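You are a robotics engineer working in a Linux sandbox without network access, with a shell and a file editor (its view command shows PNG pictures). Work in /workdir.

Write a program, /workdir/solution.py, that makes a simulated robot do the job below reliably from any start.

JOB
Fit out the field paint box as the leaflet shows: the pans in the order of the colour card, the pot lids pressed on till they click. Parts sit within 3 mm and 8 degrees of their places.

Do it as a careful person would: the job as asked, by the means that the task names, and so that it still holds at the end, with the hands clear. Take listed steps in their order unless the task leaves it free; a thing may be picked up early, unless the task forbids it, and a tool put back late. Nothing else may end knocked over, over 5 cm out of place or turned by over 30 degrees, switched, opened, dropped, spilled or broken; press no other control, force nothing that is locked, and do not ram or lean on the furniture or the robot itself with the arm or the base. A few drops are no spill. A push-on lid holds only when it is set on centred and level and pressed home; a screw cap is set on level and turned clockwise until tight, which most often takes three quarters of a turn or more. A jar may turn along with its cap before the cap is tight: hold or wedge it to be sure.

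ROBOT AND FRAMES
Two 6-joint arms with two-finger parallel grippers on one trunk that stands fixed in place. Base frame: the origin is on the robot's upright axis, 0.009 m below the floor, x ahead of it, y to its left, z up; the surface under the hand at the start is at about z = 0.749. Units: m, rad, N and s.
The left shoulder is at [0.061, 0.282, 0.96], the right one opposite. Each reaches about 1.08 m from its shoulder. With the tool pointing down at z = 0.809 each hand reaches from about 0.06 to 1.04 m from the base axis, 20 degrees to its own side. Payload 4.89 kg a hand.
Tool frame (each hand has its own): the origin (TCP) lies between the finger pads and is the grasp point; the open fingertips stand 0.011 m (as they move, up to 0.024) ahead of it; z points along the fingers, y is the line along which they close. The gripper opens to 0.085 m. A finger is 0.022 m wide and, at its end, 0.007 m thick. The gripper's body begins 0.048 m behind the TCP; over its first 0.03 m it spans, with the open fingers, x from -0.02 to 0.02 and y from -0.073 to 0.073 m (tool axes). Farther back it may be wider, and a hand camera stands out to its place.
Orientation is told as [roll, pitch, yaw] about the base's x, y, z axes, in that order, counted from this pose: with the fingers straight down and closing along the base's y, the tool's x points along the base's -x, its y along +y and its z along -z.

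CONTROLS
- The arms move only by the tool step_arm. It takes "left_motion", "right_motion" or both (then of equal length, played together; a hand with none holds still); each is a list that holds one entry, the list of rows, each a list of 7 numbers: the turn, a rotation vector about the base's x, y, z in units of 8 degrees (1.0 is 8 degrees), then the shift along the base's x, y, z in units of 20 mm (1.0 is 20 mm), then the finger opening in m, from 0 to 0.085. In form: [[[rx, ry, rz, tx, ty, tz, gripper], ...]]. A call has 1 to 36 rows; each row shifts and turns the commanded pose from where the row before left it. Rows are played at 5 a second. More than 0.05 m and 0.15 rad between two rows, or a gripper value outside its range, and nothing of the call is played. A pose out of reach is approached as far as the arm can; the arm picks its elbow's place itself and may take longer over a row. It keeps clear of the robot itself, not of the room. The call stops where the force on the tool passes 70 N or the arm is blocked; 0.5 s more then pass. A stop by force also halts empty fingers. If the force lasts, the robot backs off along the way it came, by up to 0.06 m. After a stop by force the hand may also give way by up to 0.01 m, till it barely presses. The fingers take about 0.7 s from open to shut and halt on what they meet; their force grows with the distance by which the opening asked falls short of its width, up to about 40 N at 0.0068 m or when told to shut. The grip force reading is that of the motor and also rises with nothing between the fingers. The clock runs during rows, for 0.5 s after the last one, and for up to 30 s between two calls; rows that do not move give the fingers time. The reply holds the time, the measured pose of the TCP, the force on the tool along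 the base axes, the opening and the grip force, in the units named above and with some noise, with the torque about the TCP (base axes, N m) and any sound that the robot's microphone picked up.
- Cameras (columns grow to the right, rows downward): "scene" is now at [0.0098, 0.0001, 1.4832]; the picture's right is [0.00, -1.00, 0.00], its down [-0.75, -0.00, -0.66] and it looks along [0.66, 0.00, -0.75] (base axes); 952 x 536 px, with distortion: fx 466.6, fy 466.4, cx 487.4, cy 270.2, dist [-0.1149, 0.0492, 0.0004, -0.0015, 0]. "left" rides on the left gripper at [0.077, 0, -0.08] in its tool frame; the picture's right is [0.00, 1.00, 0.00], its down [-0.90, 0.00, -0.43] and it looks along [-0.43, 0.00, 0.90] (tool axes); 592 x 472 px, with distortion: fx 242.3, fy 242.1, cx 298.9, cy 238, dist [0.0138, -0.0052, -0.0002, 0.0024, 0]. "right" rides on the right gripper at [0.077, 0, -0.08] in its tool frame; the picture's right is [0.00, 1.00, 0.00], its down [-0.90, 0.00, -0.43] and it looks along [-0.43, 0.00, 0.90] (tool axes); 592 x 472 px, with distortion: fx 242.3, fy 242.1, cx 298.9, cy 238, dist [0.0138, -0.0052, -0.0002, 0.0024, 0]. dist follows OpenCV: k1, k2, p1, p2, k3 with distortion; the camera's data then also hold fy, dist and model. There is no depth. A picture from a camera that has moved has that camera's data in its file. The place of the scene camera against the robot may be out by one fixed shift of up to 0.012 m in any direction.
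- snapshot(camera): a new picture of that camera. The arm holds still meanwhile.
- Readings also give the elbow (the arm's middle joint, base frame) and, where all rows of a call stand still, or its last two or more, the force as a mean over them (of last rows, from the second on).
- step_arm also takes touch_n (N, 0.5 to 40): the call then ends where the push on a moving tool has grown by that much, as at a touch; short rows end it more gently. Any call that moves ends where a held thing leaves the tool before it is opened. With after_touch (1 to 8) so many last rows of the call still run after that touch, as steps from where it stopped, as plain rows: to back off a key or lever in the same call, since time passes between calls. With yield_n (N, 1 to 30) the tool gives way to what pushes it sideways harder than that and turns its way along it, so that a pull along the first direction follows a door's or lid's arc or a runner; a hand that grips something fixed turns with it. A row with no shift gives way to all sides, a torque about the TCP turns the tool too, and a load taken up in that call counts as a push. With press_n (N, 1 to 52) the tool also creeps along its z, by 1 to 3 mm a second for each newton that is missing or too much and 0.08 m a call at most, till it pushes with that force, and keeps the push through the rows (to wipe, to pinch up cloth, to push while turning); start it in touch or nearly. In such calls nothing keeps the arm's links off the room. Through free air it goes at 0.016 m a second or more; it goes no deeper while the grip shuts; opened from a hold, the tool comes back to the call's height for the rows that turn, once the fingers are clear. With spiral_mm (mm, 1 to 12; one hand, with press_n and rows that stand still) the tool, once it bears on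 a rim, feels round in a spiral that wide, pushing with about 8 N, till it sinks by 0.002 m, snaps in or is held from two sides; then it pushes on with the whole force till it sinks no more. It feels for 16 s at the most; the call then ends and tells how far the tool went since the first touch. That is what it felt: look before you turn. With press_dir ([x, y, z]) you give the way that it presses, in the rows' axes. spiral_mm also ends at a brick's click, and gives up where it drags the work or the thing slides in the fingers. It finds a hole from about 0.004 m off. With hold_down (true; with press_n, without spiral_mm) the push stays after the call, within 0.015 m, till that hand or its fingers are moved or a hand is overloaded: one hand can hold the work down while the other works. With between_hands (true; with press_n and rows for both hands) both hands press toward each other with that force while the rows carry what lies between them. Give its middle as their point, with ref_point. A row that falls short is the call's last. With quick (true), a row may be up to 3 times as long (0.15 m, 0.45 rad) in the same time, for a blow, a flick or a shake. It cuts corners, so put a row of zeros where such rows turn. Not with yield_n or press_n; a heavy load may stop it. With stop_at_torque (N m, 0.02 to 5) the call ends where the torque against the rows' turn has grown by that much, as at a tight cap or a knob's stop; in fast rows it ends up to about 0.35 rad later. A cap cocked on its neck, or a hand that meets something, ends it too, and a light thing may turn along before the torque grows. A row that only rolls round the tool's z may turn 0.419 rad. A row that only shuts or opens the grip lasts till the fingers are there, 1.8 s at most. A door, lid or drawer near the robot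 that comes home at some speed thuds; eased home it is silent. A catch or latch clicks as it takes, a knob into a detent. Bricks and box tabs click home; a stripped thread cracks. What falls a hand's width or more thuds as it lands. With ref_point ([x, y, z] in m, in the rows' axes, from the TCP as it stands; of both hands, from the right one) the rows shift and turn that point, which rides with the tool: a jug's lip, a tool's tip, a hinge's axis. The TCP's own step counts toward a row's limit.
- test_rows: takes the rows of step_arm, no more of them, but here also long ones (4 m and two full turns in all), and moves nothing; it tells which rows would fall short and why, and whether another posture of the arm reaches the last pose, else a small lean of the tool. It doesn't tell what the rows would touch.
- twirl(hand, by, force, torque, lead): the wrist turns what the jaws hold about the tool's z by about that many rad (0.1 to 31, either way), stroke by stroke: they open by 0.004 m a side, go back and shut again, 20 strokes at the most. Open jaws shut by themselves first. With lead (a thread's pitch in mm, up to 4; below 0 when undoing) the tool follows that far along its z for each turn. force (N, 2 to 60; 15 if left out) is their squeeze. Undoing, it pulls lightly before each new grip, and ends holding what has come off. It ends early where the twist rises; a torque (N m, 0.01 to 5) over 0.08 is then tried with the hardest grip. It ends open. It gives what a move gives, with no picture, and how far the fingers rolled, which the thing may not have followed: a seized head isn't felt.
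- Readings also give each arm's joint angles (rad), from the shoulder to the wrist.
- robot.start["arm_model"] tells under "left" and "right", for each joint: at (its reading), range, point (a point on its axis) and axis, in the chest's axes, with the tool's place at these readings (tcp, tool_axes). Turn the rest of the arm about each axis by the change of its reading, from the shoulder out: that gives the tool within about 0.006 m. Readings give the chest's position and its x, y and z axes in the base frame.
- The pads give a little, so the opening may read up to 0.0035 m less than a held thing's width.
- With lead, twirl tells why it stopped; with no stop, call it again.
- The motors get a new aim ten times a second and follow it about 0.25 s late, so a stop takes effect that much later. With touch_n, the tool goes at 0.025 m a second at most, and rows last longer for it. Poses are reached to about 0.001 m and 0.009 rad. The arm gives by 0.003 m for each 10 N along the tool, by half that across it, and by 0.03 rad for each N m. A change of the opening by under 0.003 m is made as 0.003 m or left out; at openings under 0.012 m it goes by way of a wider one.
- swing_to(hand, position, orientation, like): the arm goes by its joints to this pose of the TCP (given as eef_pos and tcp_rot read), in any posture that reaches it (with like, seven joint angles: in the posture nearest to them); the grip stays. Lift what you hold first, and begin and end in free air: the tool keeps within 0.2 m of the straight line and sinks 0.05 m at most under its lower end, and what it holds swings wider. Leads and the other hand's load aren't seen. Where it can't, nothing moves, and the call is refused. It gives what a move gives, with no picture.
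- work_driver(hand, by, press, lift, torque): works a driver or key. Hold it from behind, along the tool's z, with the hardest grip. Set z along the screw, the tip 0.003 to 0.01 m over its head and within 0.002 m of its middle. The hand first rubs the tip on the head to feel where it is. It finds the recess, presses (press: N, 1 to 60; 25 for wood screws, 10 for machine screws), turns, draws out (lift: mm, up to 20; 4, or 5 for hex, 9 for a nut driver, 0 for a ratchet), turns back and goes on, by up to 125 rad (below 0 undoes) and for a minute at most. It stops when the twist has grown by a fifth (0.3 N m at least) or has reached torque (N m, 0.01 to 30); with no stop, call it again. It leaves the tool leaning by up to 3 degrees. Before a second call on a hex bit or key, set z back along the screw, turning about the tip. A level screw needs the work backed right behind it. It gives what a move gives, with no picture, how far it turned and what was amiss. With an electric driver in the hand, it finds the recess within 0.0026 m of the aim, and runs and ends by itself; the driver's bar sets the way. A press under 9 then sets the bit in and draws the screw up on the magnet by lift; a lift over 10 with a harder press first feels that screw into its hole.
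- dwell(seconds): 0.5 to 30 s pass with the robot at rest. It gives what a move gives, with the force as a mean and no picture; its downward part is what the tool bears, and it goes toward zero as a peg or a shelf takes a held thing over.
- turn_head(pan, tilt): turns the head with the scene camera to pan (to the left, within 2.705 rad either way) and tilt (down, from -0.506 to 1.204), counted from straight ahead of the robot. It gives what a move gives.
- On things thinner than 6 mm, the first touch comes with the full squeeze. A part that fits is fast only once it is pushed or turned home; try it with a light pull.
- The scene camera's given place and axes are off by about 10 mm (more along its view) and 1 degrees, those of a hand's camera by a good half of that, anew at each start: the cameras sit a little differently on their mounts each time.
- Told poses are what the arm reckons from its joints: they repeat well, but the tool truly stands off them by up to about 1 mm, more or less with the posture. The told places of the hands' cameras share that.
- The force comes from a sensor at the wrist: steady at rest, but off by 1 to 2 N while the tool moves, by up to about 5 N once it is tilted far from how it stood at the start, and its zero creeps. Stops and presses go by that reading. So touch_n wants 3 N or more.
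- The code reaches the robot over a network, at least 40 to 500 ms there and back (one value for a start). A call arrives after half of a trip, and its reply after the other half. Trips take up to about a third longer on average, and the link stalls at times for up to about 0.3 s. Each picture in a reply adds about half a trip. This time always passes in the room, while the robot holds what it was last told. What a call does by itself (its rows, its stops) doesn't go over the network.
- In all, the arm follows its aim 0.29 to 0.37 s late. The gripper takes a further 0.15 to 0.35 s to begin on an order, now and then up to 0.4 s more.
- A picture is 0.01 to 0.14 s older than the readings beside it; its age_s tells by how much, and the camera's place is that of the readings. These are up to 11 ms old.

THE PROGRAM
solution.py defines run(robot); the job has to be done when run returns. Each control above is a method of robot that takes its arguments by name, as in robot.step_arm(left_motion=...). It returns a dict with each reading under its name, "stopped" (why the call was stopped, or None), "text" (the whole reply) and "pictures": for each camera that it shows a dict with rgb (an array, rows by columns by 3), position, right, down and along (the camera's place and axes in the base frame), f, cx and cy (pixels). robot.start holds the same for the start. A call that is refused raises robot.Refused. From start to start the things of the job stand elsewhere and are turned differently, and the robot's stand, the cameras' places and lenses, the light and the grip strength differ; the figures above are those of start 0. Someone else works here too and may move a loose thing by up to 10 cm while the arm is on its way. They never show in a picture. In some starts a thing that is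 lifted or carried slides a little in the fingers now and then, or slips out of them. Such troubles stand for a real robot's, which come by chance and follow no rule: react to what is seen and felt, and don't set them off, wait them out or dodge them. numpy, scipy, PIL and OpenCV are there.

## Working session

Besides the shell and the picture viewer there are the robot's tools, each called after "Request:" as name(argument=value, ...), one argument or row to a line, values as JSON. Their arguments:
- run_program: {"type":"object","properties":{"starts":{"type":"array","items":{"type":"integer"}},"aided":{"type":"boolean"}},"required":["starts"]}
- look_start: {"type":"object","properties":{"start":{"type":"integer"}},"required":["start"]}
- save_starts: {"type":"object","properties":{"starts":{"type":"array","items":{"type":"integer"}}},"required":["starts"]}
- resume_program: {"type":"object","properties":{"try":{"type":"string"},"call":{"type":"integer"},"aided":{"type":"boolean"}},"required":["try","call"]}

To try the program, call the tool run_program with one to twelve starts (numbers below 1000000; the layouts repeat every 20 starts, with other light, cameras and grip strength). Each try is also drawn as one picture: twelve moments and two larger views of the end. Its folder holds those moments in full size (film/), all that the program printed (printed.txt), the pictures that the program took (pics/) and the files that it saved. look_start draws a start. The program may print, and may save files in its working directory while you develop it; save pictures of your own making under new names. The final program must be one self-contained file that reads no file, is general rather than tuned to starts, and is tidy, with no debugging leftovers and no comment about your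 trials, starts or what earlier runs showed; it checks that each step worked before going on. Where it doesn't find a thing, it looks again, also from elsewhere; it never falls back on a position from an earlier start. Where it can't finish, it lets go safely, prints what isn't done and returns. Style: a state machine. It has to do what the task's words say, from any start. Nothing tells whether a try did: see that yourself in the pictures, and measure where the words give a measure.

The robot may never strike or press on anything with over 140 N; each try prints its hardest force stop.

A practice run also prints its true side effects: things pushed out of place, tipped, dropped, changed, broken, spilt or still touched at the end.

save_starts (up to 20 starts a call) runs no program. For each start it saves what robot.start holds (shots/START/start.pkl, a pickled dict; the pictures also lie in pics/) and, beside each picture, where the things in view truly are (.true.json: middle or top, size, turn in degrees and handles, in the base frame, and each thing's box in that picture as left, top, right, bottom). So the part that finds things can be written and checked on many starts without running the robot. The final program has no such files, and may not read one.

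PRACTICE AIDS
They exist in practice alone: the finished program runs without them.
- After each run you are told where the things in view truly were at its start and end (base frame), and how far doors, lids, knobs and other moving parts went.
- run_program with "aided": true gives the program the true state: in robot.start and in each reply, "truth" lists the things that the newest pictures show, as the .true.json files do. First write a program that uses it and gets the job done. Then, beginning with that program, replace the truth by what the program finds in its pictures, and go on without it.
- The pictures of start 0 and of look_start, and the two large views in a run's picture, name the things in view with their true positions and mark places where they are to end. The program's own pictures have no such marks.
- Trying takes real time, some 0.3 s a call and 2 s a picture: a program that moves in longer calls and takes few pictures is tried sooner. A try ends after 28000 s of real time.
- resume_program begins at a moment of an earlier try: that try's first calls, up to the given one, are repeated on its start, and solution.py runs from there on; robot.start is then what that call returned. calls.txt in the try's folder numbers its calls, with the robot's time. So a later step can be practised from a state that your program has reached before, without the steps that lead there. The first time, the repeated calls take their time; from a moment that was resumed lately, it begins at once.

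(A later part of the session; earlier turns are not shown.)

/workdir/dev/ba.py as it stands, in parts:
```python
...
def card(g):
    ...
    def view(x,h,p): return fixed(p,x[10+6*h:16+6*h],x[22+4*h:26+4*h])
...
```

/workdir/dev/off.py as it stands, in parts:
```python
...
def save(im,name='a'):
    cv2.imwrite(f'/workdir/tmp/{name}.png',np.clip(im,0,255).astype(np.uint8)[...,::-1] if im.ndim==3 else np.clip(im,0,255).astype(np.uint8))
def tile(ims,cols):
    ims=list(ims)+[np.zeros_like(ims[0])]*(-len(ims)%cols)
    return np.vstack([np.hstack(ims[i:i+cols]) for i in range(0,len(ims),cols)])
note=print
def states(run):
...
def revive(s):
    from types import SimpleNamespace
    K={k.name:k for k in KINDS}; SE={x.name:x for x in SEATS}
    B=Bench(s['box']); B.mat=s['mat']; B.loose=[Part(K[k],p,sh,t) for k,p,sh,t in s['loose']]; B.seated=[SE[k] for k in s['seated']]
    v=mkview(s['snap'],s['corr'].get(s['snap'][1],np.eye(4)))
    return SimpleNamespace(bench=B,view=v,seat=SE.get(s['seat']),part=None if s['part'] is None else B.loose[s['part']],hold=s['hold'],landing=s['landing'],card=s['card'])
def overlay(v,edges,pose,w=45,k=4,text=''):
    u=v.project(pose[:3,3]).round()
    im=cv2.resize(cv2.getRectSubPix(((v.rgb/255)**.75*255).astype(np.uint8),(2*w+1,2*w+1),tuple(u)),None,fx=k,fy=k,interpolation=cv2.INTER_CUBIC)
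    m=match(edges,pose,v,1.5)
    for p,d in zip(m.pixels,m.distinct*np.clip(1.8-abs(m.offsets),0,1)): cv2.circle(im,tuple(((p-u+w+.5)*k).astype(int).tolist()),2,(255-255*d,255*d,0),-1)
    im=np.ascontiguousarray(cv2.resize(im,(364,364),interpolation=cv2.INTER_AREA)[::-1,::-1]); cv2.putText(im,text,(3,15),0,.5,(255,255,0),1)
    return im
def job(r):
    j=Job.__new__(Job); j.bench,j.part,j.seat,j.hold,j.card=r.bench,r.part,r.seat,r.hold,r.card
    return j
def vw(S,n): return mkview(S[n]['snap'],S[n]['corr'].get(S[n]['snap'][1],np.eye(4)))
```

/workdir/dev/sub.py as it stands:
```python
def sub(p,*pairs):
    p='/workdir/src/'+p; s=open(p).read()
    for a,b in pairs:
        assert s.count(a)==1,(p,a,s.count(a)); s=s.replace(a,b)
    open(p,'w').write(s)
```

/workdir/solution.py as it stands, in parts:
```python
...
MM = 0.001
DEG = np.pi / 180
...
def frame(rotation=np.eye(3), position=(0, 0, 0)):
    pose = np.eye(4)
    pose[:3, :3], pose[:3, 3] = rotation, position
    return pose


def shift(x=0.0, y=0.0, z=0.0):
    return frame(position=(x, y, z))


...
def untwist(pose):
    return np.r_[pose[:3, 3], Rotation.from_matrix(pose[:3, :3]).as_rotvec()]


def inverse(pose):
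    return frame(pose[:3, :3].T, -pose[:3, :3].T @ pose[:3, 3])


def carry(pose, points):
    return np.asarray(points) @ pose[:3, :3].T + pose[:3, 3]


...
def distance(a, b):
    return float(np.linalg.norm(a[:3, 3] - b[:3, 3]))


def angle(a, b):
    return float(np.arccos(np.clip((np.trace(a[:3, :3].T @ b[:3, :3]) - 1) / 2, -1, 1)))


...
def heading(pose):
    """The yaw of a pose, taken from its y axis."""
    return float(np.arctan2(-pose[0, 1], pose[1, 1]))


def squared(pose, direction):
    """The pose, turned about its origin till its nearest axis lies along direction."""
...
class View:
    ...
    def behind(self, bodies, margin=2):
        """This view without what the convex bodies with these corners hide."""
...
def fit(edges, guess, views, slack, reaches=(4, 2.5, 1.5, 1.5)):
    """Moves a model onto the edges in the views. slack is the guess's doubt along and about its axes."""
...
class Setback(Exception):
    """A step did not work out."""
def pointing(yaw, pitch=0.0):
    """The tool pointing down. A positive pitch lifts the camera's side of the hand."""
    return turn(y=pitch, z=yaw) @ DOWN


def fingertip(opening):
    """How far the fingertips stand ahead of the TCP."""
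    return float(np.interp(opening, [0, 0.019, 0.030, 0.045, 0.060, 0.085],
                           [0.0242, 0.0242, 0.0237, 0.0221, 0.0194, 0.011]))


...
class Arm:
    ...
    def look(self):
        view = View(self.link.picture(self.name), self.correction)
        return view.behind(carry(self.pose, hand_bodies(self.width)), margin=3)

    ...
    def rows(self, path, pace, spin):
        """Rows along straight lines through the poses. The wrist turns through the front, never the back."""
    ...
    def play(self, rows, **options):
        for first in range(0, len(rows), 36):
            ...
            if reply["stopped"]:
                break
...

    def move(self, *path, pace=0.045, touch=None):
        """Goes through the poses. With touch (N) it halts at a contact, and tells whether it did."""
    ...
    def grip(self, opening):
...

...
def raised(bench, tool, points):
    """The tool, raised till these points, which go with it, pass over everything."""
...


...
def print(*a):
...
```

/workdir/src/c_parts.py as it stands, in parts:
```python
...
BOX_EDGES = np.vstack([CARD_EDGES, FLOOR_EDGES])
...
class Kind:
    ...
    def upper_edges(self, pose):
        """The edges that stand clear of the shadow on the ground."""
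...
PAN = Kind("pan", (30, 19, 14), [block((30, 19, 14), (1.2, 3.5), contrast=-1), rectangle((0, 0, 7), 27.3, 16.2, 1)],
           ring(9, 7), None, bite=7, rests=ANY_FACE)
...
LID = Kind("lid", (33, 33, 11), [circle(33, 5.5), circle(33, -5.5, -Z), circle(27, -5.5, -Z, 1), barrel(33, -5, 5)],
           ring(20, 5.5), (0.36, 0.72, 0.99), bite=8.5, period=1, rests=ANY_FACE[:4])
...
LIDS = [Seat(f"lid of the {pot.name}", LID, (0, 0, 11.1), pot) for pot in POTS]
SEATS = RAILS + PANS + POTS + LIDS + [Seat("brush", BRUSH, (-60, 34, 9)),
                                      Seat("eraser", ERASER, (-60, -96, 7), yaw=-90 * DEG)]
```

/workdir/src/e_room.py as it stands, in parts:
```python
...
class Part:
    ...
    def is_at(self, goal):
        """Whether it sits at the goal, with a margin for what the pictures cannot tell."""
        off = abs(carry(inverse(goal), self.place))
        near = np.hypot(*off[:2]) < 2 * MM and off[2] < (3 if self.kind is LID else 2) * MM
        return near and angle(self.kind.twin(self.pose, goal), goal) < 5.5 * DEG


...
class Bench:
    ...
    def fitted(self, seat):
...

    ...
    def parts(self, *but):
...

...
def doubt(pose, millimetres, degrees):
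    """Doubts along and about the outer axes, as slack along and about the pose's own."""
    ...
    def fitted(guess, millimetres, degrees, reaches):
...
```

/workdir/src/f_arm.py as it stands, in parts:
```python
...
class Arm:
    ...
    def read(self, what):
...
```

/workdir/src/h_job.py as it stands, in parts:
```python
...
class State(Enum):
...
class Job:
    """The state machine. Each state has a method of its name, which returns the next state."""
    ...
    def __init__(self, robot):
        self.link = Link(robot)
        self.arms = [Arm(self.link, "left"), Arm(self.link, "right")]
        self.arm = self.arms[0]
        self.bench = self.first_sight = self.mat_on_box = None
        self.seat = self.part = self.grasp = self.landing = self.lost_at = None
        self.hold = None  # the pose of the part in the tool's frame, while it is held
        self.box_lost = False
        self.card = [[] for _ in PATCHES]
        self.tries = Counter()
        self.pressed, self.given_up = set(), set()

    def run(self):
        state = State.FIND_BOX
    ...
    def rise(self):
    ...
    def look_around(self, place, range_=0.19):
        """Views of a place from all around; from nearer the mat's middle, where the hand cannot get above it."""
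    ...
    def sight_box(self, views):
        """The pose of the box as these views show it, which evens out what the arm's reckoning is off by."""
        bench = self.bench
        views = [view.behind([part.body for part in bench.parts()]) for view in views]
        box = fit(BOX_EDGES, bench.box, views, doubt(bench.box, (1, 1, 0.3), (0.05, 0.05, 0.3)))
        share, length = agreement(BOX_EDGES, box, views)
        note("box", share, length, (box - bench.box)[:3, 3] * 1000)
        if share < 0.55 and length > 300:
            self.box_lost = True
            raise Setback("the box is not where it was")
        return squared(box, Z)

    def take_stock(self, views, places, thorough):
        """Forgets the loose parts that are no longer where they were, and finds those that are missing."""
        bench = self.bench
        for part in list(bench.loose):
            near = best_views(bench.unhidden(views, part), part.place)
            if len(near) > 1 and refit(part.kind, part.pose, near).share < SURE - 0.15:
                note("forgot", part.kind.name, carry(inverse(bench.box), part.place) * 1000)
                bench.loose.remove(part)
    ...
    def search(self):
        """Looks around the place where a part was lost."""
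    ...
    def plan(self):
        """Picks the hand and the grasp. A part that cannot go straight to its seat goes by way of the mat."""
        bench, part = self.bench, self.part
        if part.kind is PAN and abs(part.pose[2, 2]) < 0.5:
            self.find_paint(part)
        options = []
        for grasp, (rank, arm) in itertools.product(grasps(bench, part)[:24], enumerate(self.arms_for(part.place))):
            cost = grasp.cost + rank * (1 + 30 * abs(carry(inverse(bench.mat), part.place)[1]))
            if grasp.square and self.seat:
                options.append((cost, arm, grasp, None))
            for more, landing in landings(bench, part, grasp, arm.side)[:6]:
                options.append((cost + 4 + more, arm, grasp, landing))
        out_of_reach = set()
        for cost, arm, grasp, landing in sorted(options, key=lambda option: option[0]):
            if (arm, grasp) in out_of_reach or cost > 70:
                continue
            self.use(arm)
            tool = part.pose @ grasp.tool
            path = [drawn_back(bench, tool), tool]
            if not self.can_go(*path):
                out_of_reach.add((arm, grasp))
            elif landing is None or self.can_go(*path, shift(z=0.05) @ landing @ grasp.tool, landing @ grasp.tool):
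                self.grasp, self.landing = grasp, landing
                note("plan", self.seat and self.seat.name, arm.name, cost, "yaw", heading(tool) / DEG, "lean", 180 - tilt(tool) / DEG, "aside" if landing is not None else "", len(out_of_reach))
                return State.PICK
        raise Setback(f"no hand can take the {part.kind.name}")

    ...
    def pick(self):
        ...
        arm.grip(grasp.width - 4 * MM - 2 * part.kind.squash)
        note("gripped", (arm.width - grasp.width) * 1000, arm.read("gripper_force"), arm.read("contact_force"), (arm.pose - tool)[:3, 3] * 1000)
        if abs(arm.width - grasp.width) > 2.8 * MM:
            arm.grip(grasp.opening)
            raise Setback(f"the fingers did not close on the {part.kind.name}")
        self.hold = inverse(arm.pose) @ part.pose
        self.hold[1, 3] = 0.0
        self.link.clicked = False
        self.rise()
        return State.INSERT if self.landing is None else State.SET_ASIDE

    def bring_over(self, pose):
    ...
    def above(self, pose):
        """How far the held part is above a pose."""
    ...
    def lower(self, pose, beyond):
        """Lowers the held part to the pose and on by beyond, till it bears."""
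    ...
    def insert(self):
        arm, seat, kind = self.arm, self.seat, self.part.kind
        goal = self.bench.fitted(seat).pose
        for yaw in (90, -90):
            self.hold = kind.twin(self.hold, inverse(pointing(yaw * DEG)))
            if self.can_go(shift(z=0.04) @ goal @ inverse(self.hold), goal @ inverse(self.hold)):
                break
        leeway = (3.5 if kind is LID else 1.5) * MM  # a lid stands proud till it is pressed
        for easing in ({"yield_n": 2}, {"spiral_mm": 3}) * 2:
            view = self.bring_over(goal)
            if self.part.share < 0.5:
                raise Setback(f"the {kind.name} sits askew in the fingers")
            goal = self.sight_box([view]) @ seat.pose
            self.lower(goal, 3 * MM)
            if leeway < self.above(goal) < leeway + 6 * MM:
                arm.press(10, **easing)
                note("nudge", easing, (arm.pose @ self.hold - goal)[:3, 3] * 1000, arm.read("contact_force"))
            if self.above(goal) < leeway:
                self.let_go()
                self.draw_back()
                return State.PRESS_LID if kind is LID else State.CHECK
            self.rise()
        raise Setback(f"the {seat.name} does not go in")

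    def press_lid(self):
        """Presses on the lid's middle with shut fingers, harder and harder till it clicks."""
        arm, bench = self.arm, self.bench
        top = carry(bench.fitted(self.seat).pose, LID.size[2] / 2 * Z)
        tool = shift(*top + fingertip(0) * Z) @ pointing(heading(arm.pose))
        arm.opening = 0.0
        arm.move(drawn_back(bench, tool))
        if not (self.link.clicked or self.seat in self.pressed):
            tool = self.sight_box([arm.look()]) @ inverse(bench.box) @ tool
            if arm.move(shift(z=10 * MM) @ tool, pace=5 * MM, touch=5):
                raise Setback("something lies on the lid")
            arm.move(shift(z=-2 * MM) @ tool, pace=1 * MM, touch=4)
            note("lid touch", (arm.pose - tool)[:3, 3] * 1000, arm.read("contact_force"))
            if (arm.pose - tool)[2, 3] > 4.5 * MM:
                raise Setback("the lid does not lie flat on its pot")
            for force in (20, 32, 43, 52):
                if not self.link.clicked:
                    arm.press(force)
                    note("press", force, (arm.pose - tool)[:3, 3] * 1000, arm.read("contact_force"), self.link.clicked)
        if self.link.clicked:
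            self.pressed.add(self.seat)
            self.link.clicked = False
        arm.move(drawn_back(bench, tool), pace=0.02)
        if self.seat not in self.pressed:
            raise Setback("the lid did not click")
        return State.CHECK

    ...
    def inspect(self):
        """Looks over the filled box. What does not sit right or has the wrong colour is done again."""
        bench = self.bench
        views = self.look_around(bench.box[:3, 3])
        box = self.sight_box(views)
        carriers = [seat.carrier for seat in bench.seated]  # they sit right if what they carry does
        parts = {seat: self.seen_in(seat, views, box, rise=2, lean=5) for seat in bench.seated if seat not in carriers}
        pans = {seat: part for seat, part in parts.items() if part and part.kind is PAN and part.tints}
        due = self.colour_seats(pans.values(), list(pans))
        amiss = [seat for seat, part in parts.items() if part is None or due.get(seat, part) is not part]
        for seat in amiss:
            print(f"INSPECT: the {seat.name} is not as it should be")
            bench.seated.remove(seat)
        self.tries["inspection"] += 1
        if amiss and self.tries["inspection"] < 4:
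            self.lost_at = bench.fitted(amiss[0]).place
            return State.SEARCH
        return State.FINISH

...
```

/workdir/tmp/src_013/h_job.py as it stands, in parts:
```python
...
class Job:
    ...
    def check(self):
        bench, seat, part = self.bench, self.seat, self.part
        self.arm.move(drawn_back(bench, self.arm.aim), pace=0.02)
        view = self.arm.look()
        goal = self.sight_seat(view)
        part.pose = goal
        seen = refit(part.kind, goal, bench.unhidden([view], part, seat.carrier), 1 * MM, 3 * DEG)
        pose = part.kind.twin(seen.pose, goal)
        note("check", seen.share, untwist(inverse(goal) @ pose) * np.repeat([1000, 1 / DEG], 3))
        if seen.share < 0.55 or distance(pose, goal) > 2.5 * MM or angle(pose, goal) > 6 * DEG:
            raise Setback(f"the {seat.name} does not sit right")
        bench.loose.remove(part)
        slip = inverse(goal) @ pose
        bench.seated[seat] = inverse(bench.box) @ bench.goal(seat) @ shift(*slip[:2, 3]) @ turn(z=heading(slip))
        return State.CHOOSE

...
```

View /workdir/tmp/a.png

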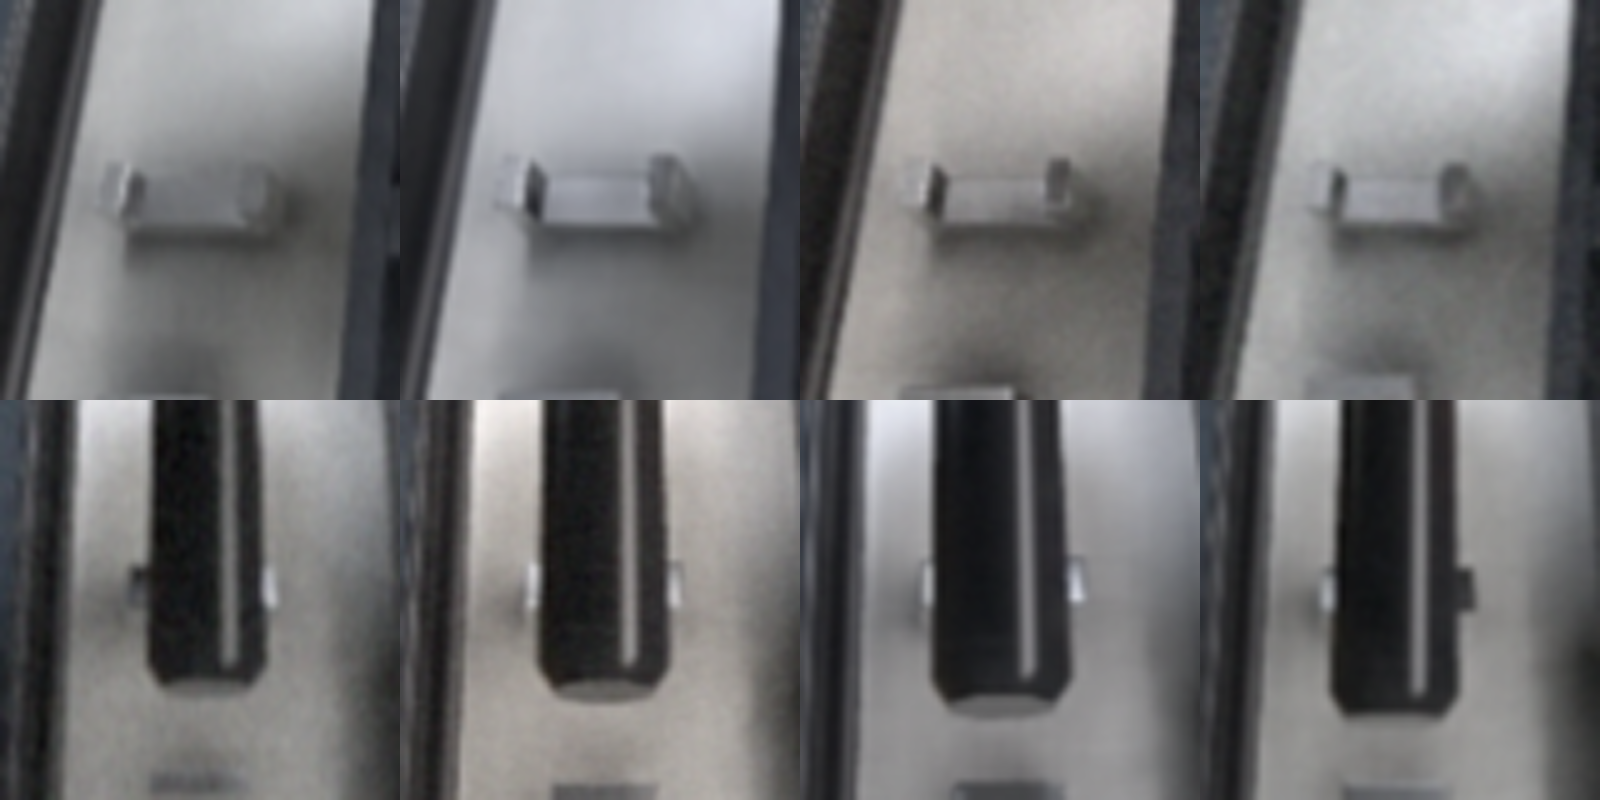

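```bash
cd /workdir/dev && export OMP_NUM_THREADS=1 && python3 - <<'E'
from sub import sub
sub('c_parts.py',('(-60, 34, 9))','(-60, 34, 9.7))'))
sub('e_room.py',('< 5.5 * DEG','< 4.5 * DEG'))
sub('h_job.py',
('''        box = fit(BOX_EDGES, bench.box, views, doubt(bench.box, (1, 1, 0.3), (0.05, 0.05, 0.3)))
''','''        box = fit(BOX_EDGES, bench.box, views, doubt(bench.box, (2, 2, 0.5), (0.2, 0.2, 0.4)), (7, 4, 2.5, 1.5, 1.5))
'''),
('''            raise Setback("the box is not where it was")
        return squared(box, Z)
''','''            raise Setback("the box is not where it was")
        if distance(box, bench.box) > 3 * MM and length > 300:
            bench.box = squared(box, Z)
        return box

    def sight_seat(self, view):
        """Where the seat lies from the hand. A tilt that the box seems to have is truly the hand's."""
        pose, hand = self.sight_box([view]) @ self.seat.pose, self.arm.pose[:3, 3]
        return squared(frame(pose[:3, :3], hand), Z) @ shift(*-carry(inverse(pose), hand))
'''),
('''        for easing in ({"yield_n": 2}, {"spiral_mm": 3}) * 2:''','''        for attempt in range(4):'''),
('''            goal = self.sight_box([view]) @ seat.pose
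            self.lower(goal, 3 * MM)
            if leeway < self.above(goal) < leeway + 6 * MM:
''','''            goal = self.sight_seat(view)
            self.lower(goal, 3 * MM)
            if 0 < (excess := self.above(goal) - leeway) < 6 * MM:
                easing = {"spiral_mm": 3} if attempt % 2 and excess > 1.5 * MM else {"yield_n": 2}
'''),
('''        top = carry(bench.fitted(self.seat).pose, LID.size[2] / 2 * Z)
        tool = shift(*top + fingertip(0) * Z) @ pointing(heading(arm.pose))
''','''        on_top = shift(z=LID.size[2] / 2 + fingertip(0)) @ pointing(heading(arm.pose))
        tool = shift(*bench.fitted(self.seat).place) @ on_top
'''),
('''            tool = self.sight_box([arm.look()]) @ inverse(bench.box) @ tool
''','''            tool = shift(*self.sight_seat(arm.look())[:3, 3]) @ on_top
'''),
('''        self.pressed, self.given_up = set(), set()
''','''        self.pressed, self.given_up = set(), set()
        self.misgrasps = []  # poses of the tool in which it failed to take a part
'''),
('''            if grasp.square and self.seat:
''','''            cost += 3 * sum(np.linalg.norm(untwist(inverse(part.pose @ grasp.tool) @ failed) / np.repeat([0.01, 0.2], 3)) < 1
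                            for failed in self.misgrasps)
            if grasp.square and self.seat:
'''),
('''        tool = part.pose @ grasp.tool
        if arm.move(tool @ shift(z=-25 * MM)''','''        tool = part.pose @ grasp.tool
        self.misgrasps.append(tool)
        if arm.move(tool @ shift(z=-25 * MM)'''),
('''        self.rise()
        return State.INSERT if''','''        self.rise()
        self.misgrasps.pop()
        return State.INSERT if'''),
('''        views = self.look_around(bench.box[:3, 3])
''','''        views = [view for y in (34, -80) for view in self.look_around(carry(bench.box, y * MM * Y))]
'''),
)
sub('h_job.py',('''            cost += 3 * sum(np.linalg.norm(untwist(inverse(part.pose @ grasp.tool) @ failed) / np.repeat([0.01, 0.2], 3)) < 1
                            for failed in self.misgrasps)
''','''            tool = part.pose @ grasp.tool
            cost += 3 * sum(distance(tool, other) < 10 * MM and angle(tool, other) < 10 * DEG for other in self.misgrasps)
'''))
E
cat > t21.py <<'E'
from off import *
from types import SimpleNamespace
import off; off.note=lambda *a: L.append(a)
for run in ('016_start7','016_start1','016_start6'):
  S=states(run); R={'left':[],'right':[]}
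  for n,s in S.items():
    if 'insert' in s['stack'] or 'press_lid' in s['stack']:
        L=[]; r=revive(s); j=job(r); j.arm=SimpleNamespace(pose=r.view.tool); B=r.bench.box
        V=[r.view.behind([p.body for p in r.bench.parts()])]
        old=squared(fit(BOX_EDGES,B,V,doubt(B,(1,1,.3),(.05,.05,.3))),Z)@r.seat.pose
        g=j.sight_seat(r.view); R[s['snap'][1]].append(np.r_[L[0][1],(g-B@r.seat.pose)[:3,3]*1000,(old-B@r.seat.pose)[:3,3]*1000])
        if s['seat'] in('eraser',): print(n,s['snap'][1],L[0][2],R[s['snap'][1]][-1])
  for h in R: a=np.array(R[h]); print(run,h,a[:,0].min(),a.mean(0),a.std(0))
E
python3 t21.py
cat > faults.py <<'E'


_rng=[]; _dropped=Counter(); _F={}
_bo=Job.bring_over; _ch=Job.choose; _ss=Job.sight_seat; _pf=Job.part_for; _ins=Job.inspect
def _setup(j):
    if not _rng:
        seed=int(abs(j.link.robot.start["left_eef_pos"][0])*1e4)+_SEED
        _rng.append(np.random.default_rng(seed)); r=_rng[0]
        _F.update(box=r.integers(3,19) if r.random()<_PBOX else -1, swap=list(r.choice(12,2,replace=False)) if r.random()<_PSWAP else None,
                  jam=SEATS[r.integers(0,20)] if r.random()<_PJAM else None)
        note('FAULTS',_F['box'],_F['swap'],_F['jam'] and _F['jam'].name)
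    return _rng[0]
def _bring(j,pose):
    r=_setup(j); k=j.part.kind
    if _dropped[k]<(2 if k is PAN else 1) and distance(j.arm.pose,pose)>0.1 and r.random()<_PDROP*(0.25 if k is PAN else 1):
        _dropped[k]+=1
        goal=raised(j.bench,pose@inverse(j.hold),carry(pose,k.corners)); rows=j.arm.rows([goal],0.025,0.14)
        j.arm.play(rows[:max(1,round(len(rows)*r.uniform(0.55,1.0)))]); j.arm.aim=j.arm.pose
        j.arm.grip(j.arm.width+0.01); j.arm.grip(j.grasp.width-0.004); note('FAULT drop',k.name)
        raise Setback('dropped on purpose')
    return _bo(j,pose)
def _choose(j):
    r=_setup(j)
    if len(j.bench.seated)==_F['box']:
        _F['box']=-1; arm=j.arm; b=j.bench.box; s=r.choice([-1,1]); x=r.uniform(100,125)
        t=lambda y,z: shift(*carry(b,np.array([x,y*s,z])*MM)+fingertip(0)*Z)@pointing(0)
        arm.opening=0.0; arm.move(t(105,50)); arm.move(t(105,3),pace=0.01); far=r.uniform(125,150); arm.move(t(far,3),pace=0.003); arm.move(t(far-5,3),t(far-5,50),pace=0.01)
        note('FAULT box pushed',s*(far-120))
    return _ch(j)
def _sight(j,view):
    g=_ss(j,view)
    return g@shift(0.007,0.007) if j.seat is _F.get('jam') and j.tries[j.seat]==1 and j.hold is not None else g
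def _part_for(j,seat):
    _setup(j)
    if _F['swap'] and 'done' not in _F and all(j.card):
        a,b=_F['swap']; j.card[a],j.card[b]=j.card[b],j.card[a]; _F['done']=1
    return _pf(j,seat)
def _inspect(j):
    if _F.get('done')==1:
        a,b=_F['swap']; j.card[a],j.card[b]=j.card[b],j.card[a]; _F['done']=2
    return _ins(j)
Job.bring_over=_bring; Job.choose=_choose; Job.sight_seat=_sight; Job.part_for=_part_for; Job.inspect=_inspect
E
cd .. && ./build.sh 1500 22 && (cat dev/faults.py; echo '_SEED=0;_PDROP=0.6;_PBOX=0.5;_PSWAP=0.4;_PJAM=0.6') >> solution.py
```

```text
571 left 196.10796777387623 [ 1.    0.23  0.23 -0.    0.04  0.26  0.02]
577 left 425.6114758186538 [ 1.    0.57  0.29  0.12 -0.2   0.43  0.06]
617 right 76.06263758422335 [ 1.   -0.49  0.51 -0.07 -0.43  0.44 -0.07]
016_start7 left 0.9743730844300963 [ 0.99  2.3   1.15 -0.29  0.81  0.17 -0.64] [0.01 0.84 0.48 0.17 0.43 0.61 0.46]
016_start7 right 0.9716793668765308 [ 0.99  0.45  0.19 -0.05  0.12 -0.07 -0.13] [0.01 0.31 0.22 0.15 0.19 0.3  0.11]
405 left 155.97426967423294 [1.   1.87 0.7  0.25 1.54 0.69 0.29]
016_start1 left 0.9628329675410575 [0.99 0.92 0.85 0.46 1.07 0.81 0.47] [0.01 0.35 0.16 0.1  0.24 0.14 0.1 ]
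016_start1 right 0.963899530565626 [ 0.99  0.41 -0.05  0.19  0.18 -0.15  0.04] [0.01 0.14 0.13 0.18 0.14 0.12 0.09]
401 left 70.72732005475477 [ 1.    1.38 -0.87  0.2   0.8  -0.67  0.16]
016_start6 left 0.9812848652711869 [ 0.99  0.74 -0.37  0.56  1.02 -0.35  0.56] [0.01 0.25 0.23 0.16 0.16 0.19 0.19]
016_start6 right 0.9617520938036398 [ 0.99 -0.1  -0.08  0.39  0.09  0.05  0.33] [0.01 0.24 0.19 0.19 0.26 0.17 0.13]
1601 solution.py
```

Request:
run_program(
  starts=[11,12,14,15,16,17],
)

```text
start 11: the program ran to its end; ended at 2394 s after 1500 calls; force stops 0; side effects: none; picture: runs/017_start11/film.png
truly, at the start (base frame, m): pan rail middle [0.679, 0.334, 0.762], turned -84.0 degrees; pan rail middle [0.769, -0.204, 0.762], turned 121.0 degrees; yellow watercolour pan middle [0.604, -0.338, 0.765], turned 15.0 degrees; orange watercolour pan middle [0.395, 0.431, 0.758], turned 6.0 degrees; red watercolour pan middle [0.416, -0.158, 0.756], turned 117.0 degrees; pink watercolour pan middle [0.397, 0.18, 0.756], turned -98.0 degrees; purple watercolour pan middle [0.469, 0.487, 0.758], turned -77.0 degrees; blue watercolour pan middle [0.415, -0.21, 0.756], turned -77.0 degrees; teal watercolour pan middle [0.478, 0.378, 0.765], turned 80.0 degrees; green watercolour pan middle [0.576, -0.235, 0.765], turned -89.0 degrees; beige watercolour pan middle [0.429, 0.37, 0.765], turned 167.0 degrees; brown watercolour pan middle [0.407, -0.099, 0.756], turned 110.0 degrees; grey watercolour pan middle [0.51, -0.24, 0.765], turned -78.0 degrees; black watercolour pan middle [0.569, 0.425, 0.765], turned 117.0 degrees; water pot middle [0.617, 0.274, 0.772], turned -20.0 degrees; water pot middle [0.667, -0.169, 0.772], turned 132.0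 degrees
truly, at the end (base frame, m): pan rail middle [0.587, 0.101, 0.768], turned 94.0 degrees; pan rail middle [0.526, 0.096, 0.768], turned -86.0 degrees; yellow watercolour pan middle [0.582, 0.165, 0.774], turned 94.0 degrees; orange watercolour pan middle [0.584, 0.14, 0.774], turned -86.0 degrees; red watercolour pan middle [0.586, 0.118, 0.777], turned -86.0 degrees; pink watercolour pan middle [0.588, 0.087, 0.774], turned -86.0 degrees; purple watercolour pan middle [0.589, 0.061, 0.774], turned -86.0 degrees; blue watercolour pan middle [0.592, 0.036, 0.774], turned 94.0 degrees; teal watercolour pan middle [0.523, 0.135, 0.774], turned 94.0 degrees; green watercolour pan middle [0.521, 0.16, 0.774], turned 94.0 degrees; beige watercolour pan middle [0.525, 0.109, 0.774], turned -86.0 degrees; brown watercolour pan middle [0.527, 0.083, 0.774], turned -86.0 degrees; grey watercolour pan middle [0.528, 0.057, 0.774], turned 94.0 degrees; black watercolour pan middle [0.53, 0.031, 0.774], turned -86.0 degrees; water pot middle [0.535, -0.034, 0.778], turned 94.0 degrees; water pot middle [0.596, -0.029, 0.778], turned -176.0 degrees
INSERT: dropped on purpose
INSERT: the pan 4 of the card does not go in
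INSERT: dropped on purpose
INSERT: dropped on purpose
INSERT: the lid sits askew in the fingers
INSERT: the lid of the near pot does not go in
INSERT: the lid of the near pot does not go in
INSERT: the lid of the near pot does not go in
INSERT: the lid of the near pot does not go in
INSERT: the lid of the near pot does not go in
INSERT: the lid of the near pot does not go in
INSERT: dropped on purpose
PICK: the fingers did not close on the brush
INSERT: dropped on purpose
cut
real 2544 cpu 204

start 12: the program ran to its end; ended at 2052 s after 1022 calls; force stops 0; side effects: paints purple is still touched; picture: runs/017_start12/film.png
truly, at the start (base frame, m): pan rail middle [0.781, 0.172, 0.756], turned -92.0 degrees; pan rail middle [0.741, -0.346, 0.756], turned -97.0 degrees; yellow watercolour pan middle [0.446, -0.226, 0.75], turned -86.0 degrees; orange watercolour pan middle [0.674, 0.134, 0.759], turned -166.0 degrees; red watercolour pan middle [0.433, -0.459, 0.75], turned 111.0 degrees; pink watercolour pan middle [0.599, 0.306, 0.759], turned 81.0 degrees; purple watercolour pan middle [0.647, 0.359, 0.752], turned -120.0 degrees; blue watercolour pan middle [0.547, -0.486, 0.757], turned -154.0 degrees; teal watercolour pan middle [0.62, 0.146, 0.759], turned -151.0 degrees; green watercolour pan middle [0.481, -0.331, 0.757], turned 51.0 degrees; beige watercolour pan middle [0.52, 0.291, 0.754], turned -86.0 degrees; brown watercolour pan middle [0.433, -0.368, 0.75], turned 84.0 degrees; grey watercolour pan middle [0.619, -0.33, 0.759], turned 147.0 degrees; black watercolour pan middle [0.571, 0.171, 0.759], turned -116.0 degrees; water pot middle [0.867, 0.164, 0.766], turned 171.0 degrees; water pot middle [0.845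, -0.26, 0.766], turned -105.0 degrees
truly, at the end (base frame, m): pan rail middle [0.657, -0.063, 0.765], turned 83.0 degrees; pan rail middle [0.594, -0.04, 0.762], turned -94.0 degrees; yellow watercolour pan middle [0.662, 0.029, 0.768], turned 85.0 degrees; orange watercolour pan middle [0.664, 0.003, 0.768], turned -97.0 degrees; red watercolour pan middle [0.662, -0.023, 0.769], turned -97.0 degrees; pink watercolour pan middle [0.584, 0.232, 0.759], turned -180.0 degrees; purple watercolour pan middle [0.652, -0.083, 0.904], turned -95.0 degrees; blue watercolour pan middle [0.546, -0.488, 0.756], turned -153.0 degrees; teal watercolour pan middle [0.62, 0.146, 0.759], turned -151.0 degrees; green watercolour pan middle [0.479, -0.331, 0.756], turned 49.0 degrees; brown watercolour pan middle [0.433, -0.368, 0.75], turned 84.0 degrees; grey watercolour pan middle [0.619, -0.33, 0.759], turned 147.0 degrees; black watercolour pan middle [0.571, 0.171, 0.759], turned -116.0 degrees; water pot middle [0.867, 0.164, 0.766], turned 171.0 degrees; water pot middle [0.845, -0.26, 0.766], turned -105.0 degrees; capped pocket brush middle [0.658, -0.429, 0.757], turned 65.0 degrees
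PICK: the left arm stopped in row 5 (left hand): the held thing left the tool; the commanded pose is now the measured one
INSERT: dropped on purpose
PLAN: no hand can take the rail
PLAN: no hand can take the rail
PLAN: no hand can take the rail
INSERT: the left arm stopped in row 3 (left hand): the held thing left the tool; the commanded pose is now the measured one
INSERT: the pan 4 of the card does not go in
INSERT: the pan 4 of the card does not go in
INSERT: the pan 4 of the card does not go in
SET_ASIDE: dropped on purpose
INSERT: dropped on purpose
PICK: the pan is not where it was
PICK: the pan is not where it was
PICK: the fingers did not close on the pan
INSERT: the left arm stopped in row 6 (left hand): the held thing left the tool; the commanded pose is now the measured one
INSERT: the pan 4 of the card does not go in
INSERT: the pan 4 of the card does not go in
INSERT: the pan 4 of the card does not go in
INSERT: the pan 5 of the card does not go in
SET_ASIDE: the left arm stopped in row 13 (left hand): the held thing left the tool; the commanded pose is now the measured one
INSERT: the pan 5 of the card does not go in
INSERT: the pan 5 of the card does not go in
INSERT: the pan 5 of the card does not go in
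cut
real 1615 cpu 150

start 14: the program ran to its end; ended at 1651 s after 987 calls; force stops 0; side effects: none; picture: runs/017_start14/film.png
truly, at the start (base frame, m): pan rail middle [0.702, 0.245, 0.749], turned -87.0 degrees; pan rail middle [0.713, -0.316, 0.749], turned 92.0 degrees; yellow watercolour pan middle [0.405, -0.151, 0.743], turned 88.0 degrees; orange watercolour pan middle [0.555, 0.383, 0.752], turned -166.0 degrees; red watercolour pan middle [0.417, -0.293, 0.743], turned 167.0 degrees; pink watercolour pan middle [0.504, 0.276, 0.752], turned -114.0 degrees; purple watercolour pan middle [0.398, 0.242, 0.743], turned -110.0 degrees; blue watercolour pan middle [0.402, 0.039, 0.743], turned 147.0 degrees; teal watercolour pan middle [0.405, 0.171, 0.743], turned -20.0 degrees; green watercolour pan middle [0.662, -0.347, 0.752], turned -179.0 degrees; beige watercolour pan middle [0.492, 0.326, 0.752], turned 100.0 degrees; brown watercolour pan middle [0.525, -0.261, 0.752], turned -130.0 degrees; grey watercolour pan middle [0.567, -0.336, 0.752], turned -80.0 degrees; black watercolour pan middle [0.426, -0.012, 0.746], turned 156.0 degrees; water pot middle [0.63, 0.18, 0.759], turned -96.0 degrees; water pot middle [0.717, -0.196, 0.759], turned -62.0 degrees
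truly, at the end (base frame, m): pan rail middle [0.594, 0.018, 0.755], turned 91.0 degrees; pan rail middle [0.533, 0.018, 0.755], turned -89.0 degrees; yellow watercolour pan middle [0.593, 0.083, 0.761], turned -89.0 degrees; orange watercolour pan middle [0.594, 0.057, 0.761], turned -89.0 degrees; red watercolour pan middle [0.594, 0.031, 0.761], turned -89.0 degrees; pink watercolour pan middle [0.595, 0.005, 0.761], turned -89.0 degrees; purple watercolour pan middle [0.595, -0.02, 0.761], turned -89.0 degrees; blue watercolour pan middle [0.595, -0.047, 0.761], turned -90.0 degrees; teal watercolour pan middle [0.532, 0.083, 0.761], turned -89.0 degrees; green watercolour pan middle [0.533, 0.056, 0.761], turned -89.0 degrees; beige watercolour pan middle [0.533, 0.031, 0.761], turned -89.0 degrees; brown watercolour pan middle [0.534, 0.004, 0.761], turned 91.0 degrees; grey watercolour pan middle [0.534, -0.021, 0.761], turned 91.0 degrees; black watercolour pan middle [0.534, -0.048, 0.761], turned 91.0 degrees; water pot middle [0.535, -0.113, 0.765], turned 1.0 degrees; water pot middle [0.596, -0.111, 0.765], turned 91.0 degrees
INSERT: dropped on purpose
PICK: the rail is not where it was
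INSERT: dropped on purpose
PICK: the pan is not where it was
PICK: the fingers met something on their way to the pan
SET_ASIDE: the pan did not stay as it was put down
INSERT: the pan 7 of the card does not go in
INSERT: dropped on purpose
INSERT: the pan 7 of the card does not go in
INSERT: dropped on purpose
INSERT: dropped on purpose
INSPECT: the pan 1 of the card is not as it should be
INSPECT: the pan 10 of the card is not as it should be
The paint box is fitted out.
real 1379 cpu 123

start 15: the program ran to its end; ended at 1959 s after 1500 calls; force stops 0; side effects: none; picture: runs/017_start15/film.png
truly, at the start (base frame, m): pan rail middle [0.751, 0.297, 0.748], turned -82.0 degrees; pan rail middle [0.802, -0.221, 0.748], turned -87.0 degrees; yellow watercolour pan middle [0.499, -0.193, 0.742], turned 73.0 degrees; orange watercolour pan middle [0.63, 0.345, 0.751], turned -147.0 degrees; red watercolour pan middle [0.488, -0.085, 0.742], turned 170.0 degrees; pink watercolour pan middle [0.541, 0.418, 0.751], turned 0.0 degrees; purple watercolour pan middle [0.623, 0.239, 0.751], turned 109.0 degrees; blue watercolour pan middle [0.521, -0.326, 0.742], turned -122.0 degrees; teal watercolour pan middle [0.467, 0.222, 0.742], turned -143.0 degrees; green watercolour pan middle [0.807, -0.338, 0.751], turned 11.0 degrees; beige watercolour pan middle [0.477, 0.173, 0.742], turned -71.0 degrees; brown watercolour pan middle [0.705, -0.139, 0.751], turned 90.0 degrees; grey watercolour pan middle [0.701, -0.28, 0.751], turned 10.0 degrees; black watercolour pan middle [0.478, 0.107, 0.742], turned -122.0 degrees; water pot middle [0.832, 0.298, 0.758], turned 64.0 degrees; water pot middle [0.748, -0.354, 0.758], turned 62.0 degrees
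truly, at the end (base frame, m): pan rail middle [0.669, 0.051, 0.754], turned 94.0 degrees; pan rail middle [0.608, 0.046, 0.754], turned 94.0 degrees; yellow watercolour pan middle [0.664, 0.116, 0.76], turned 94.0 degrees; orange watercolour pan middle [0.666, 0.09, 0.76], turned -86.0 degrees; red watercolour pan middle [0.667, 0.064, 0.76], turned -86.0 degrees; pink watercolour pan middle [0.67, 0.037, 0.76], turned 94.0 degrees; purple watercolour pan middle [0.671, 0.012, 0.76], turned -86.0 degrees; blue watercolour pan middle [0.673, -0.014, 0.76], turned -86.0 degrees; teal watercolour pan middle [0.604, 0.111, 0.76], turned -86.0 degrees; green watercolour pan middle [0.605, 0.086, 0.76], turned -86.0 degrees; beige watercolour pan middle [0.607, 0.059, 0.76], turned 94.0 degrees; brown watercolour pan middle [0.609, 0.034, 0.76], turned -86.0 degrees; grey watercolour pan middle [0.611, 0.007, 0.76], turned 94.0 degrees; black watercolour pan middle [0.612, -0.019, 0.76], turned -86.0 degrees; water pot middle [0.617, -0.084, 0.764], turned -86.0 degrees; water pot middle [0.677, -0.079, 0.764], turned -176.0 degrees
INSERT: dropped on purpose
INSERT: dropped on purpose
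INSERT: dropped on purpose
INSERT: the right arm stopped in row 12 (right hand): the held thing left the tool; the commanded pose is now the measured one
SURVEY: the box is not where it was
PICK: the fingers met something on their way to the pan
PICK: the fingers met something on their way to the pan
INSERT: dropped on purpose
INSERT: dropped on purpose
PICK: the fingers did not close on the lid
PICK: the lid is not where it was
PICK: the fingers did not close on the lid
PICK: the lid is not where it was
PICK: the fingers did not close on the lid
cut
real 1496 cpu 305

start 16: the program ran to its end; ended at 2918 s after 1463 calls; force stops 0; side effects: none; picture: runs/017_start16/film.png
truly, at the start (base frame, m): pan rail middle [0.812, 0.245, 0.758], turned 61.0 degrees; pan rail middle [0.762, -0.344, 0.758], turned 3.0 degrees; yellow watercolour pan middle [0.442, -0.148, 0.752], turned -24.0 degrees; orange watercolour pan middle [0.54, 0.179, 0.761], turned 139.0 degrees; red watercolour pan middle [0.455, -0.084, 0.752], turned -73.0 degrees; pink watercolour pan middle [0.626, 0.261, 0.761], turned -8.0 degrees; purple watercolour pan middle [0.517, 0.383, 0.752], turned -120.0 degrees; blue watercolour pan middle [0.545, -0.174, 0.761], turned 57.0 degrees; teal watercolour pan middle [0.47, 0.031, 0.752], turned -120.0 degrees; green watercolour pan middle [0.463, -0.342, 0.761], turned 54.0 degrees; beige watercolour pan middle [0.716, 0.33, 0.761], turned -105.0 degrees; brown watercolour pan middle [0.569, -0.401, 0.761], turned -81.0 degrees; grey watercolour pan middle [0.511, -0.301, 0.761], turned -89.0 degrees; black watercolour pan middle [0.679, 0.4, 0.758], turned 124.0 degrees; water pot middle [0.703, 0.189, 0.768],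 turned -73.0 degrees; water pot middle [0.744, -0.265, 0.768], turned -163.0 degrees
truly, at the end (base frame, m): pan rail middle [0.651, 0.018, 0.764], turned 83.0 degrees; pan rail middle [0.591, 0.026, 0.764], turned 83.0 degrees; yellow watercolour pan middle [0.659, 0.083, 0.77], turned 83.0 degrees; orange watercolour pan middle [0.656, 0.057, 0.77], turned -97.0 degrees; red watercolour pan middle [0.653, 0.031, 0.77], turned -97.0 degrees; pink watercolour pan middle [0.65, 0.005, 0.77], turned 83.0 degrees; purple watercolour pan middle [0.589, 0.012, 0.77], turned -97.0 degrees; blue watercolour pan middle [0.644, -0.047, 0.77], turned 83.0 degrees; teal watercolour pan middle [0.598, 0.09, 0.77], turned -97.0 degrees; green watercolour pan middle [0.596, 0.064, 0.77], turned 83.0 degrees; beige watercolour pan middle [0.592, 0.038, 0.77], turned -97.0 degrees; brown watercolour pan middle [0.646, -0.02, 0.77], turned 84.0 degrees; grey watercolour pan middle [0.586, -0.013, 0.77], turned 83.0 degrees; black watercolour pan middle [0.583, -0.039, 0.77], turned -97.0 degrees; water pot middle [0.575, -0.103, 0.774], turned -7.0 degrees; water pot middle [0.636, -0.111, 0.774], turned -97.0 degrees
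INSERT: dropped on purpose
INSERT: dropped on purpose
SET_ASIDE: the left arm stopped in row 10 (left hand): the held thing left the tool; the commanded pose is now the measured one
INSERT: dropped on purpose
INSERT: the pan 7 of the card does not go in
INSERT: dropped on purpose
INSERT: dropped on purpose
INSERT: the lid of the far pot does not go in
INSERT: the lid of the far pot does not go in
INSERT: the lid of the far pot does not go in
INSERT: the lid of the far pot does not go in
INSERT: the lid of the far pot does not go in
INSERT: the lid of the far pot does not go in
INSERT: the lid of the far pot does not go in
INSERT: the lid of the near pot does not go in
INSERT: the lid of the near pot does not go in
INSERT: the lid of the near pot does not go in
INSERT: the lid of the near pot does not go in
INSERT: the lid of the near pot does not go in
INSERT: the lid of the near pot does not go in
INSERT: the lid of the near pot does not go in
INSERT: the lid of the near pot does not go in
INSERT: dropped on purpose
cut
real 4160 cpu 157

start 17: the program ran to its end; ended at 2758 s after 1363 calls; force stops 0; side effects: paints lid1 is still touched; picture: runs/017_start17/film.png
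truly, at the start (base frame, m): pan rail middle [0.733, 0.31, 0.743], turned -88.0 degrees; pan rail middle [0.572, -0.384, 0.743], turned 90.0 degrees; yellow watercolour pan middle [0.354, -0.31, 0.742], turned -82.0 degrees; orange watercolour pan middle [0.429, 0.201, 0.746], turned 115.0 degrees; red watercolour pan middle [0.337, -0.104, 0.737], turned -77.0 degrees; pink watercolour pan middle [0.495, 0.188, 0.746], turned -156.0 degrees; purple watercolour pan middle [0.369, 0.143, 0.737], turned -75.0 degrees; blue watercolour pan middle [0.432, -0.182, 0.746], turned -83.0 degrees; teal watercolour pan middle [0.362, 0.259, 0.737], turned 172.0 degrees; green watercolour pan middle [0.492, -0.314, 0.746], turned -2.0 degrees; beige watercolour pan middle [0.395, 0.327, 0.74], turned 179.0 degrees; brown watercolour pan middle [0.33, -0.261, 0.737], turned -95.0 degrees; grey watercolour pan middle [0.454, -0.296, 0.746], turned -172.0 degrees; black watercolour pan middle [0.487, 0.394, 0.746], turned 102.0 degrees; water pot middle [0.641, 0.227, 0.753], turned -61.0 degrees; water pot middle [0.706, -0.297, 0.753], turned 123.0 degrees
truly, at the end (base frame, m): pan rail middle [0.537, 0.03, 0.749], turned 86.0 degrees; pan rail middle [0.476, 0.033, 0.749], turned 86.0 degrees; yellow watercolour pan middle [0.541, 0.095, 0.755], turned 86.0 degrees; orange watercolour pan middle [0.539, 0.069, 0.755], turned -94.0 degrees; red watercolour pan middle [0.538, 0.043, 0.755], turned 86.0 degrees; pink watercolour pan middle [0.537, 0.016, 0.755], turned -94.0 degrees; purple watercolour pan middle [0.534, -0.009, 0.755], turned -94.0 degrees; blue watercolour pan middle [0.533, -0.035, 0.755], turned 86.0 degrees; teal watercolour pan middle [0.481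, 0.099, 0.755], turned -94.0 degrees; green watercolour pan middle [0.479, 0.072, 0.755], turned 86.0 degrees; beige watercolour pan middle [0.478, 0.046, 0.755], turned 86.0 degrees; brown watercolour pan middle [0.476, 0.02, 0.755], turned -94.0 degrees; grey watercolour pan middle [0.474, -0.005, 0.755], turned -94.0 degrees; black watercolour pan middle [0.473, -0.032, 0.755], turned -94.0 degrees; water pot middle [0.468, -0.096, 0.759], turned -4.0 degrees; water pot middle [0.528, -0.1, 0.759], turned -94.0 degrees
INSERT: dropped on purpose
PICK: the left arm stopped in row 5 (left hand): the held thing left the tool; the commanded pose is now the measured one
INSERT: dropped on purpose
INSERT: dropped on purpose
PICK: the pan is not where it was
PICK: the pan is not where it was
INSERT: dropped on purpose
INSERT: dropped on purpose
INSERT: the lid of the far pot does not go in
INSERT: the lid of the far pot does not go in
INSERT: the lid of the far pot does not go in
INSERT: the lid of the far pot does not go in
INSERT: the lid of the far pot does not go in
INSERT: the lid of the far pot does not go in
INSERT: the lid of the far pot does not go in
INSERT: the lid of the near pot does not go in
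INSERT: the lid of the near pot does not go in
PICK: the right arm stopped in row 5 (right hand): the held thing left the tool; the commanded pose is now the measured one
INSERT: the lid of the near pot does not go in
INSERT: the lid of the near pot does not go in
INSERT: the lid of the near pot does not go in
INSERT: the lid of the near pot does not go in
INSERT: the lid of the near pot does not go in
cut
real 3634 cpu 145
```

```bash
cd /workdir/dev && export OMP_NUM_THREADS=1; for s in 11 16 17 15; do echo == $s; grep -A9 'FAULT drop lid' ../runs/017_start$s/notes.txt | grep -v ' box \|##' | cut -c1-110; done; cat > t22.py <<'E'
from off import *
import re
ims=[]
for st in (11,16,17,15):
    run=f'017_start{st}'; S=states(run)
    n0=int(re.search(r'(\d+) FAULT drop lid',open(f'/workdir/runs/{run}/notes.txt').read())[1])
    ns=[n for n in S if n>n0]; k=next(i for i,n in enumerate(ns) if 'pick' in S[n]['stack']); p=revive(S[ns[k]]).part
    for n in ns[1:3]+[ns[k]]: ims.append(overlay(vw(S,n),LID.upper_edges(p.pose),p.pose,text=f'{st} {n}'))
    r=revive(S[ns[k+1]]); ims.append(overlay(r.view,LID.edges,r.view.tool@r.hold if r.hold is not None else p.pose,w=60,text=f'{ns[k+1]}'))
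save(tile(ims,4))
E
python3 t22.py
```

```text
== 11
563 FAULT drop lid
727 found lid 0.78 [9.95 -1.52 9.49] 20.47
728 plan lid of the near pot right 9.03 yaw 13.61 lean 20.47  0
730 pre 0.75 [-0.53 -1.65 0.44] 0.87
== 16
636 FAULT drop lid
650 found lid 0.87 [46.70 -141.71 9.02] 55.19
652 plan None right 5.55 yaw 84.31 lean 20.23 aside 0
654 pre 0.71 [-0.21 -0.70 -1.20] 0.74
656 gripped 0.30 18.30 [0.10 0.40 -2.10] [-0.13 0.23 0.83]
659 in hand 0.83 [-1.35 0.08 -1.26 0.01 0.02 0.01]
661 lowered [0.43 -0.04 0.54] [-0.10 2.50 0.20] True
675 aside 0.98 [0.13 0.16 -0.36]
== 17
635 FAULT drop lid
649 found lid 0.99 [46.65 -180.06 -1.23] 0.00
650 plan lid of the far pot right 0.00 yaw 0.34 lean 0.00  0
652 pre 1.00 [0.20 0.48 0.14] 0.29
654 gripped 1.00 19.10 [1.10 -0.20 0.00] [-0.08 -0.50 0.43]
658 in hand 0.84 [0.03 0.26 -0.66 -0.00 -0.07 0.00]
660 lowered [-0.01 -0.14 7.81] [0.60 -0.10 1.80] True
== 15
788 FAULT drop lid
953 found lid 0.77 [-11.16 -120.81 16.74] 89.36
955 plan None right 19.70 yaw -87.85 lean 34.68 aside 0
957 pre 0.88 [0.05 0.29 0.75] 2.95
```

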